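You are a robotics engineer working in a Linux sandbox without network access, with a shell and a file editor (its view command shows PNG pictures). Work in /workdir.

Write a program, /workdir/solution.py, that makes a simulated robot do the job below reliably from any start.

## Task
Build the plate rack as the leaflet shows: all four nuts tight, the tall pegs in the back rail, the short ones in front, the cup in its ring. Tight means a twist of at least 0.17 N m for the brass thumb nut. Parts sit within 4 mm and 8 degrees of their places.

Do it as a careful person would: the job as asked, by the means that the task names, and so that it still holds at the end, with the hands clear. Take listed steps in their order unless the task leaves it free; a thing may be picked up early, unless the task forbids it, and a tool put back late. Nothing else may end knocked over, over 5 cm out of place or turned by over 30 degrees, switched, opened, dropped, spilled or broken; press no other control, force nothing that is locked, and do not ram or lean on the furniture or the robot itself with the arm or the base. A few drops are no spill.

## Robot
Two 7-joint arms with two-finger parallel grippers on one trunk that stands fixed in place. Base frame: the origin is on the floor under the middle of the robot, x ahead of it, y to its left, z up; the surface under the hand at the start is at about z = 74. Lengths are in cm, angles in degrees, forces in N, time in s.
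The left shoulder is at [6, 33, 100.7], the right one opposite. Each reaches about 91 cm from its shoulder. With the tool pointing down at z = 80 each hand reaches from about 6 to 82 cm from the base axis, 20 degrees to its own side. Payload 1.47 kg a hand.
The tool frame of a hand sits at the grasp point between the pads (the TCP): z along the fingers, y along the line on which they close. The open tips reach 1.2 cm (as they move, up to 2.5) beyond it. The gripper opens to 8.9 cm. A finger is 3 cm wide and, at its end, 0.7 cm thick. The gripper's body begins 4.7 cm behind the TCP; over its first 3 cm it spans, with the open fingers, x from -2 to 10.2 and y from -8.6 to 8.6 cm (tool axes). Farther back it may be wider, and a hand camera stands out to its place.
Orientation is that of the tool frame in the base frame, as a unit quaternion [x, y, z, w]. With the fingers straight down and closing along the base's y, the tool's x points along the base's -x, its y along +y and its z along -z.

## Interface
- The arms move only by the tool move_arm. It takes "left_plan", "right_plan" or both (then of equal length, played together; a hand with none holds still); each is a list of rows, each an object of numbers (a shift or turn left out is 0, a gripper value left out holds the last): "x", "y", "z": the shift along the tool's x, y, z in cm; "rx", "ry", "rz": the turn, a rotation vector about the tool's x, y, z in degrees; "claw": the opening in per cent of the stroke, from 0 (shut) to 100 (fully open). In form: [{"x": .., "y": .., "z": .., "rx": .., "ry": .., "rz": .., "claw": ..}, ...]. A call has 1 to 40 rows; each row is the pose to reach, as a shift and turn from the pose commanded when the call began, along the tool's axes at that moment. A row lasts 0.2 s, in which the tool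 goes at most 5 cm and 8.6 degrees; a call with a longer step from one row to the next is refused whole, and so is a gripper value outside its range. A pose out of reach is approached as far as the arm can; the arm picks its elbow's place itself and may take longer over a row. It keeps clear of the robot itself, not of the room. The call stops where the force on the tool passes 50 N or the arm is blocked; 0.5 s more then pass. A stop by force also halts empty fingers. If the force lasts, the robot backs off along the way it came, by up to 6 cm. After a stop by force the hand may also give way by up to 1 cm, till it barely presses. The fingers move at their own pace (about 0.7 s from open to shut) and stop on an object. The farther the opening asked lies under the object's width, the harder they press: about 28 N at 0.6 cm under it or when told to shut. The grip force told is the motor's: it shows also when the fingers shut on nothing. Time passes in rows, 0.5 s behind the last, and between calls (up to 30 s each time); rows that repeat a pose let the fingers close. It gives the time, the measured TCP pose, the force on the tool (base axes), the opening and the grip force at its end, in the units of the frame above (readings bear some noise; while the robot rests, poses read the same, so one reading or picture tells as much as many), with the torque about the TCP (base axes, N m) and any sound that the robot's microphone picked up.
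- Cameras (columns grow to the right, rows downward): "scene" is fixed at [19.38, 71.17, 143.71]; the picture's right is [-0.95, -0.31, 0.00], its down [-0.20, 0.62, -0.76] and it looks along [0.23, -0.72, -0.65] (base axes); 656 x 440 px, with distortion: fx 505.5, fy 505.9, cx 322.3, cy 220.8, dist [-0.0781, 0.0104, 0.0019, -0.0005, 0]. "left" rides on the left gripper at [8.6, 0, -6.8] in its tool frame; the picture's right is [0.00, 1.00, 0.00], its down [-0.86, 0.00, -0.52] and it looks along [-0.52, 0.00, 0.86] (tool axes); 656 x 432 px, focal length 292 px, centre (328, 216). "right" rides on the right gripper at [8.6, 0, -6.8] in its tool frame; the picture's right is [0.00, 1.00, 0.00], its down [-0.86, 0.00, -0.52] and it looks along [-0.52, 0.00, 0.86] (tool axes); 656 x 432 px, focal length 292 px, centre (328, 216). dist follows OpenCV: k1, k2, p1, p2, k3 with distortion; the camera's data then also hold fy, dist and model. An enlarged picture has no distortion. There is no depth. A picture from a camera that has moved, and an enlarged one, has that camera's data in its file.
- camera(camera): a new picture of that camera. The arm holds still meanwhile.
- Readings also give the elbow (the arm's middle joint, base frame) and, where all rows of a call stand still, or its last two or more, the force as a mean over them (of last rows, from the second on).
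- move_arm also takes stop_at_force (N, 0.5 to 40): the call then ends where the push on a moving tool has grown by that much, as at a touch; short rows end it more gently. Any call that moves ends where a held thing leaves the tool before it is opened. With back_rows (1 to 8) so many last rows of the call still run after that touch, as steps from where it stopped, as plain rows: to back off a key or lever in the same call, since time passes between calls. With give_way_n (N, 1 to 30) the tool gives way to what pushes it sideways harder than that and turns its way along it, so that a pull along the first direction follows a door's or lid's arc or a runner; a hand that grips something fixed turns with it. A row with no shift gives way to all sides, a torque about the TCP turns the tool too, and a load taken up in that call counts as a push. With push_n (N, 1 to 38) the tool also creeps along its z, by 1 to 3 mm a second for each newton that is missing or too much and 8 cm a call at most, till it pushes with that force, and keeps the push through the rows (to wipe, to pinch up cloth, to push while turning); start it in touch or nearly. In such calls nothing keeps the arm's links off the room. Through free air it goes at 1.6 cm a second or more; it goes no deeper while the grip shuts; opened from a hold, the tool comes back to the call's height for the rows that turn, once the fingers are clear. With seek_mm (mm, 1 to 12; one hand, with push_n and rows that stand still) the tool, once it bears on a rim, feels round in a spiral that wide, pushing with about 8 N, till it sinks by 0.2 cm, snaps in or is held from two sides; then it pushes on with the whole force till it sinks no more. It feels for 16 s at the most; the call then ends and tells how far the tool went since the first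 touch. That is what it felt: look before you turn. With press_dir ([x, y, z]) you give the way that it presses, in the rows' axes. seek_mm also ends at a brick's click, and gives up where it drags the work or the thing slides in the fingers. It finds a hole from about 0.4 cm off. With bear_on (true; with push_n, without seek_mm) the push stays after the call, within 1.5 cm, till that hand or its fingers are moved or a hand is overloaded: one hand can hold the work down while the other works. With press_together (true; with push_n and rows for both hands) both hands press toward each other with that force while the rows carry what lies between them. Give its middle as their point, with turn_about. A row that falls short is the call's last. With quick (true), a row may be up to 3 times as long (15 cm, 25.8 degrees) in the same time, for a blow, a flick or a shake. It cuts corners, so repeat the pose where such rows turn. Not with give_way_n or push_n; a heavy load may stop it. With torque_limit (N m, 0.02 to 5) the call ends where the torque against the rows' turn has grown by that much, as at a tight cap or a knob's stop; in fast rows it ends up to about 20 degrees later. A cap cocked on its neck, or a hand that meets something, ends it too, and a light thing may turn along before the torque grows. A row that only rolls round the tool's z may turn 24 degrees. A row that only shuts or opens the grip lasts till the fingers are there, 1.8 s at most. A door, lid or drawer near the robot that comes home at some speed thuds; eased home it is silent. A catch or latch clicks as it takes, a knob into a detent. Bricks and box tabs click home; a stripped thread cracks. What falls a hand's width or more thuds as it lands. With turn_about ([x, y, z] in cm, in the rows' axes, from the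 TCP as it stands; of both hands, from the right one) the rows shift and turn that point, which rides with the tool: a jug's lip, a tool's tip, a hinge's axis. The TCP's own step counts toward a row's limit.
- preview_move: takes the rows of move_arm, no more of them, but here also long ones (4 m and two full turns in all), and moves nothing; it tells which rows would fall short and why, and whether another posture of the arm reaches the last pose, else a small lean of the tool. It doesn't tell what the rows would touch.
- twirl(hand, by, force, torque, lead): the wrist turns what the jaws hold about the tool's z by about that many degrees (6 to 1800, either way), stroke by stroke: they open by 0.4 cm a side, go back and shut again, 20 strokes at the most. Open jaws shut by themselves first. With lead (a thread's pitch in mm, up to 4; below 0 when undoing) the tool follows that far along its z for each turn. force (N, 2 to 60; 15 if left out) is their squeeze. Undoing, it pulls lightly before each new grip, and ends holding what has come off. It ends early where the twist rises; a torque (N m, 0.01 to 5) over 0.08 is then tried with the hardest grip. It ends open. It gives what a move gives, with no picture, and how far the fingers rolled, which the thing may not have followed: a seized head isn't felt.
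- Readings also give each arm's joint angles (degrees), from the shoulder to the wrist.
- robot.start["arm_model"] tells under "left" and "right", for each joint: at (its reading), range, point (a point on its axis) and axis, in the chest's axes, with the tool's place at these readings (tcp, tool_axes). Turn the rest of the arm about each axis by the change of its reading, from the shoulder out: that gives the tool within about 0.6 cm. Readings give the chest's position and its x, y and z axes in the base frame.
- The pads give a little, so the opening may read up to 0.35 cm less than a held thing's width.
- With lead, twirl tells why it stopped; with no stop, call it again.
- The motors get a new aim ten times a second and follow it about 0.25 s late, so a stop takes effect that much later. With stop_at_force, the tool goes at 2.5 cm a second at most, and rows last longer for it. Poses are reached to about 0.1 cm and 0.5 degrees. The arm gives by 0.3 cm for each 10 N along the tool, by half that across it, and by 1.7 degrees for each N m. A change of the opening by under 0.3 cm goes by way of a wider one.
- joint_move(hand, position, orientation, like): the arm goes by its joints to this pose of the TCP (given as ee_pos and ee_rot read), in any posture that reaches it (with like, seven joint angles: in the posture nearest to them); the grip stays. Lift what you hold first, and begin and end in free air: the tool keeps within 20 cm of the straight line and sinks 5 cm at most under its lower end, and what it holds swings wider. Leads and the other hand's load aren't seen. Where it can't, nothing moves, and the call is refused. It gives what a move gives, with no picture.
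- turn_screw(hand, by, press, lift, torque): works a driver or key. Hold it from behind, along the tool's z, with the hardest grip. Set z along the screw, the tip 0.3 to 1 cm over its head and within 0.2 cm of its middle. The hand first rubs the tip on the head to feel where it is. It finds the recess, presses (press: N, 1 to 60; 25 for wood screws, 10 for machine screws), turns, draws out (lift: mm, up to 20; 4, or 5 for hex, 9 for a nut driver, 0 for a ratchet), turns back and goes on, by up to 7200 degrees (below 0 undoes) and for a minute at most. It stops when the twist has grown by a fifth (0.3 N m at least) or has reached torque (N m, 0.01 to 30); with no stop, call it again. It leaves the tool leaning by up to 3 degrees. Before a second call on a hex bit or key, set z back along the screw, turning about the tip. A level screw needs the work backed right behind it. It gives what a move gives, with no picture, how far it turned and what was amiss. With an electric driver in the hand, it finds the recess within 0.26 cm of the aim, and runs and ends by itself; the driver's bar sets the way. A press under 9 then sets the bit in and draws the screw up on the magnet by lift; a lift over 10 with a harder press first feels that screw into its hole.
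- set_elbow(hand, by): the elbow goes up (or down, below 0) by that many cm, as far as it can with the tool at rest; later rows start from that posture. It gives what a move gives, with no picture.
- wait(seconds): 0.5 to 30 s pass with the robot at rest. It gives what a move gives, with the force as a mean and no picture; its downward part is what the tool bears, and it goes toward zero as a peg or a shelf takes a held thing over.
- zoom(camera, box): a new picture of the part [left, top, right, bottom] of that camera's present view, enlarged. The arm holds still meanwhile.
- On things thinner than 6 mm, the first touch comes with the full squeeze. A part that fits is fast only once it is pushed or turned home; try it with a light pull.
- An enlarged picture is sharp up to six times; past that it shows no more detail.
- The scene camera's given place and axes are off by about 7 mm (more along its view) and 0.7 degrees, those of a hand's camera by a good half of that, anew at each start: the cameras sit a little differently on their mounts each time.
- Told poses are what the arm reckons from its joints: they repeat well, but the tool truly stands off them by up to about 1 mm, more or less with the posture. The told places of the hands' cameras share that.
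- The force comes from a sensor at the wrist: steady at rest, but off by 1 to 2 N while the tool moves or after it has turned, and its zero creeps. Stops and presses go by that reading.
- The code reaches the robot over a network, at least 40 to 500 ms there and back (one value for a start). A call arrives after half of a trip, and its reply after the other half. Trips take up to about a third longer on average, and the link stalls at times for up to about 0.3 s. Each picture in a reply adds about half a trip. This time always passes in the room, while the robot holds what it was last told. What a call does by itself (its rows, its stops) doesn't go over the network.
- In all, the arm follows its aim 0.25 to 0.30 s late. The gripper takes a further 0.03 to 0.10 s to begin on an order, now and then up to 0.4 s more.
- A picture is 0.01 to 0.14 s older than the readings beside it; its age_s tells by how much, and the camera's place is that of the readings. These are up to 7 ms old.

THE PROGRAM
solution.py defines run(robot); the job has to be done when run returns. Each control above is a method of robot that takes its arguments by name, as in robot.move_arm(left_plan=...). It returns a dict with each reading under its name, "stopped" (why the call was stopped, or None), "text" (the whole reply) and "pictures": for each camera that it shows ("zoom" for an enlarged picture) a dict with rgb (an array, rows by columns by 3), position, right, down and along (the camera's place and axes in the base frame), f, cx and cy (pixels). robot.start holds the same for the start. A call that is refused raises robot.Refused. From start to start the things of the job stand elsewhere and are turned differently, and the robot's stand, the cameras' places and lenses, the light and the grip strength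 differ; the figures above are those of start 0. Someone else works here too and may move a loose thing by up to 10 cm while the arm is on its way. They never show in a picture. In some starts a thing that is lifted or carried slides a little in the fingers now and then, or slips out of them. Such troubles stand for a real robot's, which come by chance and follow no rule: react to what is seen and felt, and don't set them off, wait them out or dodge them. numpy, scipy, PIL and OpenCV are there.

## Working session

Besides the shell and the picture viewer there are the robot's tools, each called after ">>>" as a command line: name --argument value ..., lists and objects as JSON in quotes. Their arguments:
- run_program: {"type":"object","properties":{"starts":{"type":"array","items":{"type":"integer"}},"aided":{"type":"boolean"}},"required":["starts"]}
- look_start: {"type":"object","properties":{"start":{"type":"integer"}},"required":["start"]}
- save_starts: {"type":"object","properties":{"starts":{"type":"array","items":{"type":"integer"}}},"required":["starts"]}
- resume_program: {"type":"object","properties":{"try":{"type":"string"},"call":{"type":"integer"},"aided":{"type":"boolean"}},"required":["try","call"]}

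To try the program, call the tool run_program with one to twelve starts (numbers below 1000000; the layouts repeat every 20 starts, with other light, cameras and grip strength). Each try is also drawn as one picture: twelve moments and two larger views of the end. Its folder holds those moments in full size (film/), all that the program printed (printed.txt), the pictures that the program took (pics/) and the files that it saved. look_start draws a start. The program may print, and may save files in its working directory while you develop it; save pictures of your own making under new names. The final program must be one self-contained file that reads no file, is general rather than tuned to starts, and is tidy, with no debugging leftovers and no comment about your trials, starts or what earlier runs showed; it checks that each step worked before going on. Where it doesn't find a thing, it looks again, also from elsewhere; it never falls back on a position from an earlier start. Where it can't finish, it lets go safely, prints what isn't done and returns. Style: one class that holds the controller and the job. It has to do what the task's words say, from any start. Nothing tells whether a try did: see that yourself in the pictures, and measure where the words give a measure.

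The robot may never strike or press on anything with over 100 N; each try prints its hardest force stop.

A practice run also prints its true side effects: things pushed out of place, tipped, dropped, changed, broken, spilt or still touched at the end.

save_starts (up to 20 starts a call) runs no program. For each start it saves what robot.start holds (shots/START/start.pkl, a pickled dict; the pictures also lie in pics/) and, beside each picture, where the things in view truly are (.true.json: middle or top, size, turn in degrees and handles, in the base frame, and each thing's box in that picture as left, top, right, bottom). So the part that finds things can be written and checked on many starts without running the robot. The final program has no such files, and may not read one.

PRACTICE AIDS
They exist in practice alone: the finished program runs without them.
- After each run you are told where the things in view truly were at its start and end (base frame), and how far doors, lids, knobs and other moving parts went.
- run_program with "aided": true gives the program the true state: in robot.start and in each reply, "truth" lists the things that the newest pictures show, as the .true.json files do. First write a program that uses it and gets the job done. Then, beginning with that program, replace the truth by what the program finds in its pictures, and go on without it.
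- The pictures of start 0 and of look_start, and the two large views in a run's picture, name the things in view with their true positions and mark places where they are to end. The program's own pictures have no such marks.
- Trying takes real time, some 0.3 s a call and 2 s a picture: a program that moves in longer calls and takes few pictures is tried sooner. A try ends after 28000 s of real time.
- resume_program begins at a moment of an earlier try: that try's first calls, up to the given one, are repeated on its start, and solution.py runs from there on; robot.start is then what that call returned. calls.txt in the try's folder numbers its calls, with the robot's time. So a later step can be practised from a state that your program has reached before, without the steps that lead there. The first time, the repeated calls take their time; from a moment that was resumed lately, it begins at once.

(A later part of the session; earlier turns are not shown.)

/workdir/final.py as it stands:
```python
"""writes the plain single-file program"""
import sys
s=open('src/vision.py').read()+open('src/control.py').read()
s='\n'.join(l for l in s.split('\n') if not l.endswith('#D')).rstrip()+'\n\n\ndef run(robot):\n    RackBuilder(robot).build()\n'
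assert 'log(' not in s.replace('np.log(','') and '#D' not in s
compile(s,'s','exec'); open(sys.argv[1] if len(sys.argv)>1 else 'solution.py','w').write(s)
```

```bash
cd /workdir && sed -n 860,1130p src/control.py
```

```text
        self.check_hold()
        frame = self.part_pose()
        self.let_go()
        self.glide(steps(self.stance, raised(self.stance, 5), 1.))
        return frame

    def drag(self, stance, way):
        """Presses the shut fingertips on what they touch in this stance, and draws them along."""
        self.travel(raised(stance, 2.5), 0)
        if self.lower(3, 4, .12):
            self.play(steps(self.stance, self.stance + np.r_[way[:2], 0, 0, 0], .1), push_n=5)
            self.take_bearings()
        self.glide(steps(self.stance, raised(self.stance, 5), 1.))

    def tip_over(self, middle, way, width):
        """Rolls a bar of this present width onto its next face, by its upper edge."""
        height, obstacles, shift = sum(SIZE['rail'][1:]) - width, self.obstacles(), np.r_[3.7 * way[:2], 0, 0, 0]
        edge = np.r_[(middle + way * width / 2)[:2], TABLE + height + finger_reach(0), heading(way), 0]
        stances = [self.unwound(edge + np.r_[beyond * way[:2], 0, turn, 0])
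                   for turn, beyond in ((90, .2), (-90, .2), (0, .9), (180, .9))]
        strains = [self.strain(stance, 0, obstacles) + self.strain(stance + shift, 0, obstacles) for stance in stances]
        self.drag(stances[np.argmin(strains)], shift)

    def draw_clear(self, kind, frame):
        """Slides or rolls a low part away from what leaves the fingers no room beside it."""
        obstacles, points, choices = self.obstacles(kind, frame), apply(frame, hull(kind)), []
        tree = cKDTree(obstacles[obstacles[:, 2] > points[:, 2].min() + .5, :2])
        top = np.r_[middle_of(kind, frame)[:2], points[:, 2].max()]
        options = list(product([False], range(0, 360, 45), range(0, 360, 90), (0,), (0, -.7, -1.2)))
        if kind not in BARS and abs(frame[2, 2]) < .3:
            options = [option for option in options if option[1] in (0, 180)]
            options += product([True], (90, 270), (0, 180), (0, -10, 10), (1.1, .4, -.3))
        for rolls, angle, turn, tilt, lead in options:
            way = pose(turn=(0, 0, long_heading(kind, frame) + angle))[:3, 0] * (lead + 1.1 if rolls else 2)
            stance = self.unwound(np.r_[top, heading(way) + turn, tilt])
            stance[:3] = apply(tool_pose(stance), (-lead * np.cos(np.radians(turn)), 0, -finger_reach(0)))
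            room = sum(min(2, tree.query((points + share * way)[:, :2])[0].min()) for share in (.2, .6, 1))
            choices.append((self.strain(stance, 0, obstacles) - 6 * room, stance, way * (1 + rolls)))
        _, stance, way = min(choices, key=lambda choice: choice[0])
        log('draw', _, stance, way)  #D
        self.strike_off(kind, frame)
        self.drag(stance, way)

    def set_right(self, kind, frame):
        """Takes a part that has fallen over to a free spot; turns it a quarter turn toward upright if there is room."""
        self.strike_off(kind, frame)
        spot = self.free_spot(kind, frame)
        plan = self.choose_grip(kind, frame, spot)
        if kind not in BARS and plan.cost > 20:
            choices, (_, width, height) = [(plan.cost - 10, spot, plan)], SIZE[kind]
            for yaw in range(0, 360, 45):
                bed = turned(kind, spot @ pose((0, 0, (width - height) / 2), (0, 0, yaw)), (90, 0, 0))
                first = self.choose_grip(kind, frame, bed)
                choices.append((first.cost + self.choose_grip(kind, bed, spot).cost, bed, first))
            _, spot, plan = min(choices, key=lambda choice: choice[0])
        self.pick(kind, plan)
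        _, top_side, top_down = self.tool()[:3, :3].T @ frame[:3, 2]
        width = self.read('opening')
        frame = self.put_down(spot)
        if kind in BARS and (width < np.mean(SIZE[kind][1:]) or top_down > 0):
            self.tip_over(middle_of(kind, frame), -np.sign(top_side) * self.tool()[:3, 1], width)
        elif kind in PEGS and upright(spot):
            self.loose[kind].append(pose((*frame[:2, 3], TABLE)))
            self.mislaid = None

    # Fitting

    def bring(self, target, height):
        """Holds the part exactly over target."""
        goal = raised(placing_stance(self.held.kind, self.held.grip, target, self.stance[3]), height)
        if abs(goal[3] - self.stance[3]) < .1 and abs(goal[4] - self.stance[4]) < .7:
            goal[3:] = self.stance[3:]
        over = raised(goal, max(0, self.stance[2] - goal[2]))
        if not self.glide(steps(self.stance, over, 1.5, 4.) + steps(over, goal, 1.)):
            self.failed_stances[self.hand].append(goal)
            self.untwist()
            raise LookupError('the arm did not get to where it was sent')
        for _ in range(2):
            part = self.part_pose()
            error = target[:3, 3] + (0, 0, height) - part[:3, 3]
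            turn = wrap(heading(target[:, 0]) - heading(part[:, 0]), 180) if self.held.kind == 'rail' else 0
            log('bring', error, turn)  #D
            if norm(error[:2]) < .07 and abs(error[2]) < .15 and abs(turn) < .3:
                return
            self.play([self.stance + np.r_[.7 * error, .7 * turn * (abs(turn) > .3), 0]] * 2)

    def over_seat(self, seat):
        """Carries the part to where the camera sees both it and its seat; gives the seat's pose."""
        kind = seat.kind
        for height in (0, 7, 0):
            target = self.board @ seat.local
            stance = placing_stance(kind, self.held.grip, target, self.held.place_yaw)
            ahead, aside = pose(turn=(0, 0, stance[3] - heading(self.board[:, 0])))[:2, :2].T
            x = seat.local[0, 3]
            spot = {'bearer': (.7 * x, 0), 'rail': (5 * ahead[0], 0),
                    'nut': (np.clip(x - 6 * ahead[0], -9, 9), -3 * ahead[1]),
                    'cup': (x, 0) + 7.5 * aside * np.sign(aside @ (1, -1.1))}.get(kind, (x, 0))
            stance[:3] += apply(self.board, (*spot, STUD_TOP + 2.2 + height)) - target[:3, 3]
            if kind == 'cup':
                stance[2] = max(stance[2], *self.clear_heights([stance], SIZE[kind][1]))
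            self.travel(stance)
            if self.measure_grip():
                target = self.seat_in(self.look(), seat)
                if target is not None:
                    return target
                if height:
                    self.find_board()
        self.put_down(self.free_spot(kind, self.part_pose()))
        raise LookupError(f'the {kind} and its place were not both to be seen')

    def gap(self, target):
        """How far the held part stands over its seat."""
        self.check_hold()
        return self.part_pose()[2, 3] - target[2, 3]

    def feel_for_seat(self, force):
        self.play([self.stance] * 3, push_n=force, seek_mm=2.5, press_dir=(-self.aim[2, :3]).tolist())
        self.take_bearings()

    def let_go(self):
        kind, self.held, self.mislaid = self.held.kind, None, self.part_pose()[:2, 3]
        self.set_opening(SIZE[kind][1] + PLAY[kind])
        self.settle()

    def push_home(self, target, leeway):
        """Lowers the held part and feels its way past every edge that it catches on; tells whether it is down."""
        kind = self.held.kind
        home = leeway + (.8 if kind == 'nut' else .28)
        for force in (8, 8, 11, 14):
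            self.lower(self.gap(target) + .9, 10 if kind in BARS else 6, .2, .6)
            log('gap', kind, self.gap(target), (self.part_pose() - target)[:2, 3])  #D
            if home < self.gap(target) < ENTRY[kind] + .3:
                self.feel_for_seat(force)
                log('gap after seek', kind, self.gap(target), (self.part_pose() - target)[:2, 3])  #D
            if not home < self.gap(target) < ENTRY[kind] - .5:
                break
        return -.35 < self.gap(target) < home

    def has_entered(self, seat):
        """Whether the held part stands squarely on this seat's studs, or in its hole or ring, however high."""
        offset = inv(self.board @ seat.local) @ self.part_pose()
        square = seat.kind not in BARS or norm(offset[1:3, 0]) < .035
        inside = norm(offset[:2, 3]) < .6 and offset[2, 3] < ENTRY[seat.kind] - .2
        return seat.kind == self.held.kind and square and inside

    def insert(self, seat):
        """Sets the held part onto its studs, or into its hole or ring."""
        kind, entry, target = seat.kind, ENTRY[seat.kind], self.board @ seat.local
        for leeway in (0, .12, .2, .28):  # a part that always stops at one height is down, and its grip was misjudged
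            if not self.has_entered(seat):
                target = self.over_seat(seat)
                self.bring(target, entry + .3)
            if self.push_home(target, leeway):
                seen = self.sight(kind, self.part_pose(), (.3, .3, .05, 0, kind in BARS, kind in BARS))
                level = seen is not None and abs(seen[2, 0]) < (.035 if kind in BARS else .09)
                if level and norm((seen - target)[:2, 3]) < .8:
                    return
            if kind in BARS and self.measure_grip() and self.has_entered(seat):
                self.let_go()  # pulled back, it would jam and lift the board
                raise LookupError(f'the {kind} stuck on its studs')
            self.bring(target, entry + 1)
        raise LookupError(f'the {kind} did not go into its place')

    def turning_range(self):
        """The span of yaw, half a turn at most, through which the hand rolls most easily where it stands."""
        obstacles, free = self.obstacles(), []
        obstacles = obstacles[obstacles[:, 2] > self.stance[2]]
        for yaw in self.stance[3] - self.wrist_roll() + np.arange(-160, 161, 5):
            stance = np.r_[self.stance[:3], yaw, 0]
            points = apply(tool_pose(stance), hand_corners(3.3))
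            crowded = len(obstacles) and cKDTree(obstacles).query(points)[0].min() < 2
            if self.room_behind(stance, 3.3) > 1.2 and not crowded:
                free.append(yaw)
        spans = np.split(free, np.nonzero(np.diff(free) > 6)[0] + 1)
        span = min(spans, key=lambda span: abs(span - self.stance[3]).min(initial=999))
        if len(span) < 10:
            raise RuntimeError('there is no room to turn the nut')
        low = np.clip(self.stance[3] - self.wrist_roll() - 85, span[0], max(span[0], span[-1] - 170))
        return low, min(low + 170, span[-1])

    def stroke(self, place, yaws, pace, twist):
        """Turns the nut from one yaw toward the other, following its thread; tells whether the twist was reached."""
        start, end = np.r_[place, yaws[0], 0], np.r_[place, yaws[1], 0]
        end[2] = max(TABLE + SIZE['frame'][2] + NUT_GRIP_HEIGHT, end[2] - NUT_PITCH * (yaws[0] - yaws[1]) / 360)
        centred = np.r_[place, self.stance[3], 0]
        self.glide(steps(self.stance, centred, 1., 4.) + steps(centred, start, 4., 22.))
        self.play([self.stance], 0)
        gripped = abs(self.read('opening') - SIZE['nut'][1]) < .45
        stopped = gripped and self.play(steps(self.stance, end, 4., pace), torque_limit=twist)
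        self.play([self.stance], SIZE['nut'][1] + PLAY['nut'])
        if not gripped:
            raise LookupError('the nut is not on its stud')
        return bool(stopped) and 'torque' in stopped

    def screw_down(self):
        """Runs the held nut down its stud and tightens it."""
        place = self.part_pose()[:3, 3] + (0, 0, NUT_GRIP_HEIGHT)
        low, high = self.turning_range()
        middle = np.clip(self.stance[3] - self.wrist_roll(), low + 22, high - 22)
        self.let_go()
        log('screw', low, high, place)  #D
        self.glide(steps(self.stance, np.r_[place, self.stance[3], 0], 1., 4.))
        for _ in range(int(10 * 360 / (high - low))):
            snug = self.stroke(place, (high, low), 22., SNUG_TWIST)
            place[2] = self.stance[2]
            if snug and any(self.stroke(place, (middle + 22, middle - 22), 3., twist) for twist in TIGHT_TWISTS):
                log('turned', _ * (high - low))  #D
                return
        raise LookupError('the nut does not come tight')

    # The job

    def fit_part(self, seat):
        """Fits a part into this seat, or into the one that it has fallen into."""
        kind = seat.kind
        if not self.held:
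            frame = self.next_part(kind)
            if not upright(frame):
                self.set_right(kind, frame)
                raise LookupError(f'the {kind} had to be turned upright first')
            self.pick(kind, self.choose_grip(kind, frame, self.board @ seat.local))
            meant = self.held.grip
            if kind in BARS and self.measure_grip() and abs(self.held.grip - meant)[0, 3] > 2:
                self.let_go()
                raise LookupError(f'the {kind} was not gripped at the right spot')
        seat = next((other for other in self.seats if not other.done and self.has_entered(other)), seat)
        self.insert(seat)
        if kind == 'nut':
            self.screw_down()
        else:
            self.let_go()
        self.glide(steps(self.stance, raised(self.stance, 4.5), 1.5))
        seat.done, self.mislaid = True, None
        if kind == 'bearer' or not self.sits(seat):
            self.review([seat])

    def assemble(self):
        for seat in self.seats:
            while not seat.done:
                self.checkpoint()  #D
                self.persist(12, self.fit_part, seat)
        self.review([seat for seat in self.seats if seat.kind not in BARS])

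    def persist(self, tries, step, *arguments):
        for _ in range(tries):
            try:
                return step(*arguments)
            except (LookupError, self.robot.Refused) as trouble:
                if type(trouble) in (KeyError, IndexError): raise  #D
                print(f'Trying again: {trouble}.')
                log('TROUBLE', trouble)  #D
        raise RuntimeError('a step went wrong time and again')

    def withdraw(self):
        """Sets down what the hand still holds and takes the hand up, clear of everything."""
        for _ in range(3):
            with suppress(LookupError, self.robot.Refused):
                if self.held:
                    self.put_down(self.free_spot(self.held.kind, self.part_pose()))
                return self.rise()

    def build(self):
        try:
            self.persist(4, self.survey)
            self.persist(3, self.assemble)
            print('The rack is built.')
        except (RuntimeError, self.robot.Refused) as trouble:
            missing = [seat.kind for seat in self.seats if not seat.done]
            print(f'Stopped: {trouble}. Not done:', ', '.join(missing) or 'the last check')
        finally:
            self.withdraw()
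```

```bash
cd /workdir && python3 final.py && wc -l solution.py && awk 'length>120' solution.py; grep -n "#D\|log(\|open(\|pickle\|imwrite\|truth\|\.save(" solution.py; python3 -m pyflakes solution.py 2>&1 | head; python3 -c "import solution; print('ok')"; diff /tmp/solution_023.py solution.py; cp solution.py /tmp/solution_027.py; cp -r src src_027; cat ends.py; ls -d */026_start160* 026_start160* 2>/dev/null
```

```text
1651 solution.py
300:    tones = np.log(view.rgb + 8)
388:    down, across = np.gradient(cv2.GaussianBlur(np.log(colours(view.rgb, pixels) + 20), (0, 0), blur), axis=(0, 1))
python3.13: No module named pyflakes
ok
256c256
<             parts += [circle((0, 0, height), 2.4, ANY, 32)]
---
>             parts += [circle((0, 0, height), 2.4, DARK, 32)]
448,451c448,452
<     if kind in PEGS:
<         standing = [pose((x, y, level)) for x, y, _ in rounds(view, level + height, .56, ANY)[:count]]
<     else:
<         standing = guesses(view, kind, level)[:2 * count]
---
>     standing = [] if kind in PEGS else guesses(view, kind, level)[:2 * count]
>     if kind in (*PEGS, 'cup'):
>         standing += [pose((x, y, level)) for x, y, _ in rounds(view, level + height, width / 2 - .04, ANY)[:count]]
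>     if kind in ('nut', 'bearer', 'cup'):
>         standing += [turned(kind, frame, (0, 180, 0)) for frame in standing]
461,462c462
<     return (standing + [turned(kind, frame, (0, 180, 0)) for frame in standing if kind in ('nut', 'bearer')] +
<             [turned(kind, frame @ lying, turn) for frame in found for turn in turns])
---
>     return standing + [turned(kind, frame @ lying, turn) for frame in found for turn in turns]
1067,1069c1067,1071
<             across = pose(middle, (0, 0, long_heading(kind, rough.pose)))
<             views = [self.view_from_above(apply(across, (0, side * distance, 0)), distance, None, points)
<                      for side in (-.3, .3)]
---
>             along, across = pose(turn=(0, 0, long_heading(kind, rough.pose)))[:3, :2].T * distance
>             aside, yaw = .3 * across, None
>             if kind == 'cup':  # it has to show which end is open
>                 aside, yaw = .5 * along, wrap(heading(across), 180)
>             views = [self.view_from_above(place, distance, yaw, points) for place in (middle - aside, middle + aside)]
1238c1240
<         freedom = (.3, .15, .1, .6 if kind in PEGS else 0, 1, .6 if kind in BARS else 0)
---
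>         freedom = np.array([.3, .15, .1, .6 if kind in PEGS else 0, 1, .6 if kind in BARS else 0])
1240,1244c1242,1249
<         if best.share < .85:
<             for x, z, pitch in product((0, -.7, .7), (0, .7, 1.4), (0, -5, 5, -11, 11, -18, 18)):
<                 trial = fit(view, kind, view.tool @ pose((x, 0, z), (0, pitch, 0)) @ grip,
<                             np.multiply(freedom, (3, 1, 8, 1, 5, 1)), (.6, .4, .2, .1, .06))
<                 if trial.share > best.share + .05 and trial.seen > .2:
---
>         if best.share < (.93 if kind in BARS else .85):
>             slides = product((0, -.7, .7), (0, .7, 1.4), (0, -5, 5, -11, 11, -18, 18))
>             starts = [pose((x, 0, z), (0, pitch, 0)) @ grip for x, z, pitch in slides]
>             if kind in BARS:
>                 starts += [grip @ pose((x, 0, 0)) for x in np.linspace(-.45, .45, 30) * SIZE[kind][0]]
>             for start in starts:
>                 trial = fit(view, kind, view.tool @ start, freedom * (3, 1, 8, 1, 5, 1), (.6, .4, .2, .1, .06))
>                 if trial.share > best.share + .05 and trial.met > best.met and trial.seen > .2:
1595a1601,1604
>             meant = self.held.grip
>             if kind in BARS and self.measure_grip() and abs(self.held.grip - meant)[0, 3] > 2:
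>                 self.let_go()
>                 raise LookupError(f'the {kind} was not gripped at the right spot')
import sys,glob,cv2,numpy as np
ims=[]
for d in sorted(glob.glob(f'runs/{sys.argv[1]}_*')):
    im=cv2.imread(sorted(glob.glob(d+'/film/*'))[-1])[20:380,60:540].copy()
    cv2.putText(im,d.split('start')[1],(4,22),0,.8,(0,255,0),2); ims.append(im)
while len(ims)%4: ims.append(0*ims[0])
cv2.imwrite('pics/ends.png',np.vstack([np.hstack(ims[i:i+4]) for i in range(0,len(ims),4)]))
runs/026_start160
```

```bash
cd /workdir && sed -n 1,330p solution.py
```

```text
"""Builds the plate rack: bearers, rails, nuts, tall pegs, short pegs, cup.

Lengths are in cm, angles in degrees.  A pose is a 4 x 4 matrix; a part's own frame has its origin
under the part's middle and x along its length.  A stance is (x, y, z, yaw, tilt) of a hand: yaw is
the heading of its camera side, and tilt leans the fingers toward that side.
"""
from contextlib import suppress
from functools import cache
from itertools import combinations, pairwise, product
from types import SimpleNamespace as Record

import cv2
import numpy as np
from numpy.linalg import inv, norm
from scipy.ndimage import gaussian_filter1d
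from scipy.optimize import least_squares
from scipy.spatial import cKDTree
from scipy.spatial.transform import Rotation

# The kit.  The board's origin lies amid its four studs, with x toward the ring.
TABLE = 74.0
BOARD_TOP, NOTCH_FLOOR, STUD_TOP = 1.2, 1.2, 5.5
STUD_X, STUD_Y, BOARD_MIDDLE = 11.2, 4.2, 4.0
RING_X, RING_TOP, RING_RADIUS = 17.6, 1.8, 3.27
PEG_HOLES, PEG_HOLE_DEPTH = (-6.8, -3.4, 0.0, 3.4, 6.8), 1.65
STAND_SLOTS, STAND_ROWS, STAND_FLOOR = (-7.2, -3.6, 0.0, 3.6, 7.2), {'tall peg': -2.8, 'short peg': 2.8}, 0.4
SIZE = {'board': (35.4, 15.4, 1.2), 'stand': (18.0, 9.0, 2.6), 'bearer': (14.0, 2.4, 2.0),
        'rail': (25.6, 2.4, 2.0), 'nut': (2.4, 2.4, 1.47), 'cup': (5.6, 5.6, 9.0),
        'tall peg': (1.2, 1.2, 11.5), 'short peg': (1.2, 1.2, 7.0), 'stud': (0.6, 0.6, STUD_TOP),
        'leaflet': (42.2, 11.0, 29.5), 'peg top': (1.2, 1.2, 0),
        'frame': (25.6, 10.8, 4.4), 'rack': (25.6, 10.8, 5.87)}  # the board with its rails on; with its nuts too
RAIL_SEATS = [(0, y, BOARD_TOP + NOTCH_FLOOR) for y in (STUD_Y, -STUD_Y)]
NUT_SEATS = [(x, y, SIZE['frame'][2]) for y in (-STUD_Y, STUD_Y) for x in (-STUD_X, STUD_X)]
LEAFLET_LEAN = 0.268
NOTCH_SIDES, KNURL_RADIUS, COLLAR_RADIUS, COLLAR_HEIGHT = (2.96, 5.44), 1.28, .8, .5
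BARS, PEGS = ('bearer', 'rail'), ('tall peg', 'short peg')

# How the colour inside an edge differs from that outside.
DARK, BLUE, WARM, PALE, ANY = (-.7, -.6, -.3), (-1, 0, 1), (1, 0, -1), (0, .3, .9), (0, 0, 0)
BOARD_COLOUR = (1, 1.13, 1.15)
# The share of a thing's edges that a picture has to bear out.
CONVINCING_SHARE = {'board': .62, 'stand': .55, 'leaflet': .86, 'bearer': .76, 'rail': .76, 'nut': .78, 'cup': .76,
                    'frame': .7, 'rack': .7, 'peg top': .62, 'tall peg': .8, 'short peg': .8, 'stray': .76}


def pose(place=(0, 0, 0), turn=(0, 0, 0)):
    result = np.eye(4)
    result[:3, :3] = Rotation.from_rotvec(np.radians(turn)).as_matrix()
    result[:3, 3] = place
    return result


def place_and_turn(frame):
    return np.r_[frame[:3, 3], Rotation.from_matrix(frame[:3, :3]).as_rotvec(degrees=True)]


def apply(frame, points):
    return np.asarray(points, float) @ frame[:3, :3].T + frame[:3, 3]


def heading(vector):
    return np.degrees(np.arctan2(vector[1], vector[0]))


def wrap(angle, period=360):
    return (angle + period / 2) % period - period / 2


def tool_pose(stance):
    return pose(stance[:3], (0, 0, stance[3])) @ np.diag([1., -1, -1, 1]) @ pose(turn=(0, stance[4], 0))


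def middle_of(kind, frame):
    return apply(frame, (0, 0, SIZE[kind][2] / 2))


def top_of(kind, frame):
    return apply(frame, hull(kind))[:, 2].max()


def upright(frame):
    return frame[2, 2] > .97


def on_table(frame):
    return pose((*frame[:2, 3], TABLE), (0, 0, heading(frame[:, 0])))


def long_heading(kind, frame):
    """The heading along which a part lies."""
    return heading(frame[:, 0 if kind in BARS or abs(frame[2, 2]) > .97 else 2])


def turned(kind, frame, turn):
    """A part's pose, turned about its middle."""
    return frame @ pose((0, 0, SIZE[kind][2] / 2), turn) @ pose((0, 0, -SIZE[kind][2] / 2))


def corners(xs, ys, zs):
    return np.array(list(product(xs, ys, zs)), float)


def finger_reach(opening):
    """How far the fingertips stand beyond the TCP."""
    return np.interp(opening, (0, 2.5, 4.5, 6.5, 8.9), (2.5, 2.5, 2.35, 2.0, 1.2))


@cache
def hull(kind):
    """Points round a part, in its own frame."""
    length, width, height = SIZE[kind]
    if kind == 'board':
        top = corners(np.linspace(-length, length, 45) / 2, np.linspace(-width, width, 20) / 2, (height,))
        return np.vstack([top + (BOARD_MIDDLE, 0, 0), circle((RING_X, 0, RING_TOP), RING_RADIUS, ANY)[:, :3]])
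    if length != width:
        return corners(np.linspace(-.5, .5, int(length)), np.linspace(-.5, .5, 4), np.linspace(0, 1, 4)) * SIZE[kind]
    levels = np.linspace(0, height, int(height) + 2)
    return np.vstack([circle((0, 0, z), width / 2, ANY, 8 + 4 * int(width)) for z in levels])[:, :3]


# Edge models: each row is a point, the edge's direction (inside to its left) and a colour cue.

def circle(middle, radius, cue, count=24):
    angle = np.arange(count) * 2 * np.pi / count
    cos, sin, zero = np.cos(angle), np.sin(angle), 0 * angle
    return np.c_[np.c_[cos, sin, zero] * radius + middle, -sin, cos, zero, np.tile(cue, (count, 1))]


def line(start, end, cue, step=0.5, spare=0.2):
    way = np.subtract(end, start)
    length = norm(way)
    along = np.linspace(spare, length - spare, max(2, int(length / step)))[:, None]
    return np.c_[start + along * way / length, np.tile(np.r_[way / length, cue], (len(along), 1))]


def rectangle(x0, x1, half, z, cue, step=0.5, spare=0.3):
    ends = [(x0, -half, z), (x1, -half, z), (x1, half, z), (x0, half, z)]
    return np.vstack([line(ends[i - 1], ends[i], cue, step, spare) for i in range(4)])


def flanks(x, y, radius, z0, z1, eye, cue, step=0.3):
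    """The two sides and the near half of the foot of an upright cylinder, as seen from the eye."""
    toward = eye[:2] - (x, y)
    if norm(toward) < 3 * radius:
        return np.empty((0, 9))
    facing, half = np.radians(heading(toward)), np.arccos(radius / norm(toward))
    right, left = [(x + radius * np.cos(a), y + radius * np.sin(a)) for a in (facing + half, facing - half)]
    foot = circle((x, y, z0), radius, cue, 60 if radius == .6 else 16)
    return np.vstack([line((*right, z0), (*right, z1), cue, step), line((*left, z1), (*left, z0), cue, step),
                      foot[(foot[:, :2] - (x, y)) @ toward > .3 * radius * norm(toward)]])


def moved_model(model, frame):
    return np.c_[apply(frame, model[:, :3]), model[:, 3:6] @ frame[:3, :3].T, model[:, 6:]]


def edges(kind, eye):
    """The edges by which a part is known, as seen from the eye (both in the part's frame)."""
    length, width, height = SIZE[kind]
    if kind == 'rail':
        parts = [circle((x, 0, height - .05), .64, DARK) for x in PEG_HOLES]
        parts += [circle((x, 0, height), .35, DARK, 16) for x in (-STUD_X, STUD_X)]
        parts += [rectangle(-length / 2, length / 2, width / 2, height, ANY, 1)]
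    elif kind == 'frame':
        parts = [moved_model(part, pose(seat)) for seat in RAIL_SEATS for part in edges('rail', eye)]
    elif kind == 'rack':
        parts = [part[abs(part[:, 0]) < STUD_X - 2.5] for part in edges('frame', eye)]
        parts += [moved_model(part, pose(seat)) for seat in NUT_SEATS for part in edges('nut', eye)]
        parts += [circle((RING_X, 0, RING_TOP), RING_RADIUS, ANY)]
    elif kind == 'bearer':
        holes = np.vstack([circle((x, 0, NOTCH_FLOOR), .35, DARK, 32) for x in (-STUD_Y, STUD_Y)])
        leaves_notch = holes[:, 0] + (eye[0] - holes[:, 0]) * (height - NOTCH_FLOOR) / (eye[2] - NOTCH_FLOOR)
        parts = [holes[abs(abs(leaves_notch) - STUD_Y) < 1.1]]
        parts += [rectangle(a, b, width / 2, height, ANY, .35) for a, b in ((-7, -5.44), (-2.96, 2.96), (5.44, 7))]
    elif kind == 'nut':
        parts = [circle((0, 0, height), .33, DARK), circle((0, 0, height - .05), 1.15, ANY, 32)]
    elif kind == 'cup':
        parts = [circle((0, 0, height), 2.4, DARK, 40), circle((0, 0, height), 2.8, ANY),
                 flanks(0, 0, 2.8, 0, height, eye, ANY, 1)]
    elif kind == 'stand':
        parts = [rectangle(-length / 2, length / 2, width / 2, height, PALE)]
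    elif kind == 'leaflet':
        up = np.array([0, LEAFLET_LEAN, 1]) * 12
        left, right = np.array([[-length / 2, 0, 0], [length / 2, 0, 0]])
        parts = [line(left + up, left, PALE), line(left, right, PALE), line(right, right + up, PALE)]
    elif kind == 'board':
        parts = [rectangle(BOARD_MIDDLE - length / 2, BOARD_MIDDLE + length / 2, width / 2, height, BLUE, 1, 1.8),
                 circle((RING_X, 0, RING_TOP), RING_RADIUS, ANY)]
        parts += [flanks(x, y, .28, BOARD_TOP, STUD_TOP, eye, WARM)
                  for x, y in product((-STUD_X, STUD_X), (-STUD_Y, STUD_Y))]
    elif kind == 'peg top':
        parts = [circle((0, 0, -.06), .56, ANY, 48)]
    else:
        parts = [circle((0, 0, height - .1), .6, ANY, 48), flanks(0, 0, .6, .1, height, eye, WARM, .6)]
    return parts


def cylinder(radius, z0, z1, eye):
    """The outline of a cylinder round the z axis."""
    toward = eye[:2] / norm(eye[:2])
    parts = []
    for z, faces_eye in ((z0, eye[2] < z0), (z1, eye[2] > z1)):
        rim = circle((0, 0, z), radius, ANY, 56 if z1 - z0 > 2 else 32)
        parts.append(rim[rim[:, :2] @ toward * (-1 if faces_eye else 1) > .55 * radius])
    for side in (-1, 1):
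        angle = np.radians(heading(toward)) + side * np.arccos(min(1, radius / norm(eye[:2])))
        x, y = radius * np.cos(angle), radius * np.sin(angle)
        parts.append(line((x, y, z0), (x, y, z1), ANY, (z1 - z0) / 16))
    return parts


def prism(profile, half, eye):
    """The edges that a bar shows; its profile runs from its foot over its top, toward greater x."""
    ends = [((x, -half, z), (x, half, z)) for x, z in profile]
    for (x0, z0), (x1, z1) in pairwise(profile + profile[:1]):
        ends += [((x0, y, z0), (x1, y, z1)) for y in (-half, half)]
    model = np.vstack([line(a, b, ANY, np.sqrt(norm(np.subtract(b, a))) / 3.5) for a, b in ends])
    sight = eye - model[:, :3]
    x, y, z = (model[:, :3] + np.multiply.outer((.05, .2, .5, 1, 1.7), sight / norm(sight, axis=1, keepdims=True))).T
    inside = (abs(y) < half) & (z > 0) & (z < np.interp(x, *zip(*profile)))
    return [model[~inside.any(axis=1)]]


def outline(kind, eye):
    """Like edges, but for a part that may lie any way up."""
    length, width, height = SIZE[kind]
    slant = (eye[2] - height / 2) / norm(eye)
    if kind in BARS:
        inner, outer = NOTCH_SIDES
        side = [(length / 2, 0), (length / 2, height)]
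        if kind == 'bearer':
            side += [(outer, height), (outer, NOTCH_FLOOR), (inner, NOTCH_FLOOR), (inner, height)]
        parts = prism([(-x, z) for x, z in side] + side[::-1], width / 2, eye)
        if kind == 'rail' and slant > .2:
            parts += [circle((x, 0, height), .64, ANY, 10) for x in PEG_HOLES]
        if slant < -.4:
            hole = STUD_X if kind == 'rail' else STUD_Y
            parts += [circle((x, 0, 0), .35, ANY, 10) for x in (-hole, hole)]
    elif kind == 'nut' and abs(slant) > .72:
        face = ((height, .33), (height - .05, 1.17)) if slant > 0 else ((0, .43), (0, COLLAR_RADIUS))
        parts = cylinder(width / 2, COLLAR_HEIGHT, height, eye)[:2]
        parts += [circle((0, 0, z), radius, ANY) for z, radius in face]
    elif kind == 'nut':
        model = np.vstack(cylinder(KNURL_RADIUS, COLLAR_HEIGHT, height, eye))
        under_collar = (model[:, 2] == COLLAR_HEIGHT) & (abs(model[:, :2] @ eye[:2]) > .9 * norm(eye[:2]))
        model = np.vstack([model[~under_collar], cylinder(COLLAR_RADIUS, 0, COLLAR_HEIGHT, eye)[0]])
        model[:, 3:6] *= np.sign(np.cross(model[:, 3:6], (0, 0, 1) - model[:, :3]) @ eye)[:, None]
        parts = [model + np.r_[np.zeros(6), WARM]]
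        if abs(slant) > .45:
            parts += [circle((0, 0, height * (slant > 0)), .35, np.sign(slant) * np.array(DARK))]
    elif kind in PEGS and eye[2] > 1.5 * norm(eye[:2]):
        parts = cylinder(width / 2, 2, height, eye)[1:]  # its foot may stand in a hole
    else:
        parts = cylinder(width / 2, 0, height, eye)
        if kind == 'cup' and slant > .2:
            parts += [circle((0, 0, height), 2.4, DARK, 32)]
    return parts


def project(view, points):
    local = apply(inv(view.camera), points)
    return view.centre + view.f * local[..., :2] / np.maximum(local[..., 2:], .5)


def colours(image, pixels):
    pixels = pixels.astype(np.float32)
    return cv2.remap(image, pixels[..., 0], pixels[..., 1], cv2.INTER_LINEAR, borderMode=cv2.BORDER_REPLICATE)


def cover(view, points):
    """Marks what lies behind these points as hidden."""
    border = cv2.convexHull(np.clip(project(view, points), -2e4, 2e4).astype(np.int32))
    cv2.fillConvexPoly(view.clear, border, 0)


def shown(view, pixels):
    height, width = view.clear.shape
    u, v = np.moveaxis(np.clip(pixels + .5, 0, (width - 1, height - 1)).astype(int), -1, 0)
    return view.clear[v, u] > 0


def make_view(picture, tool, mount, opening):
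    rgb = picture['rgb'].astype(np.float32)
    view = Record(rgb=rgb, tool=tool, camera=tool @ mount, f=picture['f'],
                  centre=np.array([picture['cx'], picture['cy']]) - .5, clear=np.zeros(rgb.shape[:2], np.uint8))
    view.clear[4:-4, 4:-4] = 1
    tip, inner = finger_reach(opening), opening / 2 - .15
    for side in (-1, 1):
        pad = np.vstack([corners((-1.6, 1.6), (inner, inner + .9), (tip,)),
                         corners((-1.6, 1.6), (inner, inner + 1.5), (tip - 4,))])
        link = np.vstack([corners((-1.6, 1.6), (inner, inner + 2), (tip - 4,)),
                          corners((-1.9, 1.9), (1, inner + 4.5), (tip - 7, -8))])
        for points in (pad, link):
            cover(view, apply(tool, points * (1, side, 1)))
    return view


def vivid(view):
    """The view with stronger colours and weaker shadows and glints."""
    tones = np.log(view.rgb + 8)
    grey = tones.mean(axis=2, keepdims=True)
    rgb = 100 + 40 * (grey - 4.7) + 250 * cv2.GaussianBlur(tones - grey, (0, 0), .8)
    return Record(**{**vars(view), 'rgb': np.maximum(rgb, 0)})


def match_edges(view, model, frame, reach):
    """Seeks each model edge in the picture, up to reach cm across it."""
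    points = apply(frame, model[:, :3])
    pixels = project(view, points)
    seen = shown(view, pixels)
    if seen.sum() < 8:
        return None
    model, points, pixels = model[seen], points[seen], pixels[seen]
    tangent = project(view, points + .01 * model[:, 3:6] @ frame[:3, :3].T) - pixels
    tangent /= norm(tangent, axis=1, keepdims=True) + 1e-12
    inward = tangent[:, ::-1] * (1, -1)
    scale = view.f / apply(inv(view.camera), points)[:, 2]
    span = np.maximum(reach * scale, 2.5)
    blur = max(.6, .012 * np.median(scale), np.median(span) / 12)
    step = blur / 1.5
    count = int(np.percentile(span, 80) / step) + 5
    offsets = np.arange(-count, count + 1) * step
    across = pixels[:, None] + offsets[:, None] * inward[:, None]
    lanes = np.array([colours(view.rgb, across + s * blur * tangent[:, None]) for s in (-2, -1, 0, 1, 2)])
    lanes *= 3.8 / (lanes.mean(axis=(0, 2, 3), keepdims=True) + 30)
    slope = gaussian_filter1d(lanes.mean(axis=0), 1.5, axis=1, order=1)
    slope_along = gaussian_filter1d(lanes[3:].sum(axis=0) - lanes[:2].sum(axis=0), 1.5, axis=1) / 9
    cue = model[:, 6:]
    strength = np.where(cue.any(axis=1, keepdims=True), np.einsum('nkc,nc->nk', slope, cue), norm(slope, axis=2))
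    before, here, after = strength[:, :-2], strength[:, 1:-1], strength[:, 2:]
```

```bash
cd /workdir && ls runs/026_start160/pics | tail -40 | tr '\n' ' '; ls runs/026_start160; echo; ls runs/026_start167/pics | tail -40 | tr '\n' ' '
```

```text
687_right.json 687_right.png 688_zoom.json 688_zoom.png 689_zoom.json 689_zoom.png 690_zoom.json 690_zoom.png 691_zoom.json 691_zoom.png 692_zoom.json 692_zoom.png 693_zoom.json 693_zoom.png 694_zoom.json 694_zoom.png 695_zoom.json 695_zoom.png 696_zoom.json 696_zoom.png 697_zoom.json 697_zoom.png 698_zoom.json 698_zoom.png 699_zoom.json 699_zoom.png 700_zoom.json 700_zoom.png 701_zoom.json 701_zoom.png 702_zoom.json 702_zoom.png 704_right.json 704_right.png 705_zoom.json 705_zoom.png 706_zoom.json 706_zoom.png 707_zoom.json 707_zoom.png calls.txt
film
film.png
log.txt
pics
printed.txt
solution.py
states.pkl
views000.pkl
views020.pkl
views040.pkl
views060.pkl
views080.pkl
views100.pkl
views120.pkl
views140.pkl

702_zoom.json 702_zoom.png 705_right.json 705_right.png 706_zoom.json 706_zoom.png 707_zoom.json 707_zoom.png 708_zoom.json 708_zoom.png 709_zoom.json 709_zoom.png 710_zoom.json 710_zoom.png 711_zoom.json 711_zoom.png 712_zoom.json 712_zoom.png 713_zoom.json 713_zoom.png 714_zoom.json 714_zoom.png 715_zoom.json 715_zoom.png 716_zoom.json 716_zoom.png 717_zoom.json 717_zoom.png 718_zoom.json 718_zoom.png 719_zoom.json 719_zoom.png 720_zoom.json 720_zoom.png 722_right.json 722_right.png 723_zoom.json 723_zoom.png 724_zoom.json 724_zoom.png 
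```

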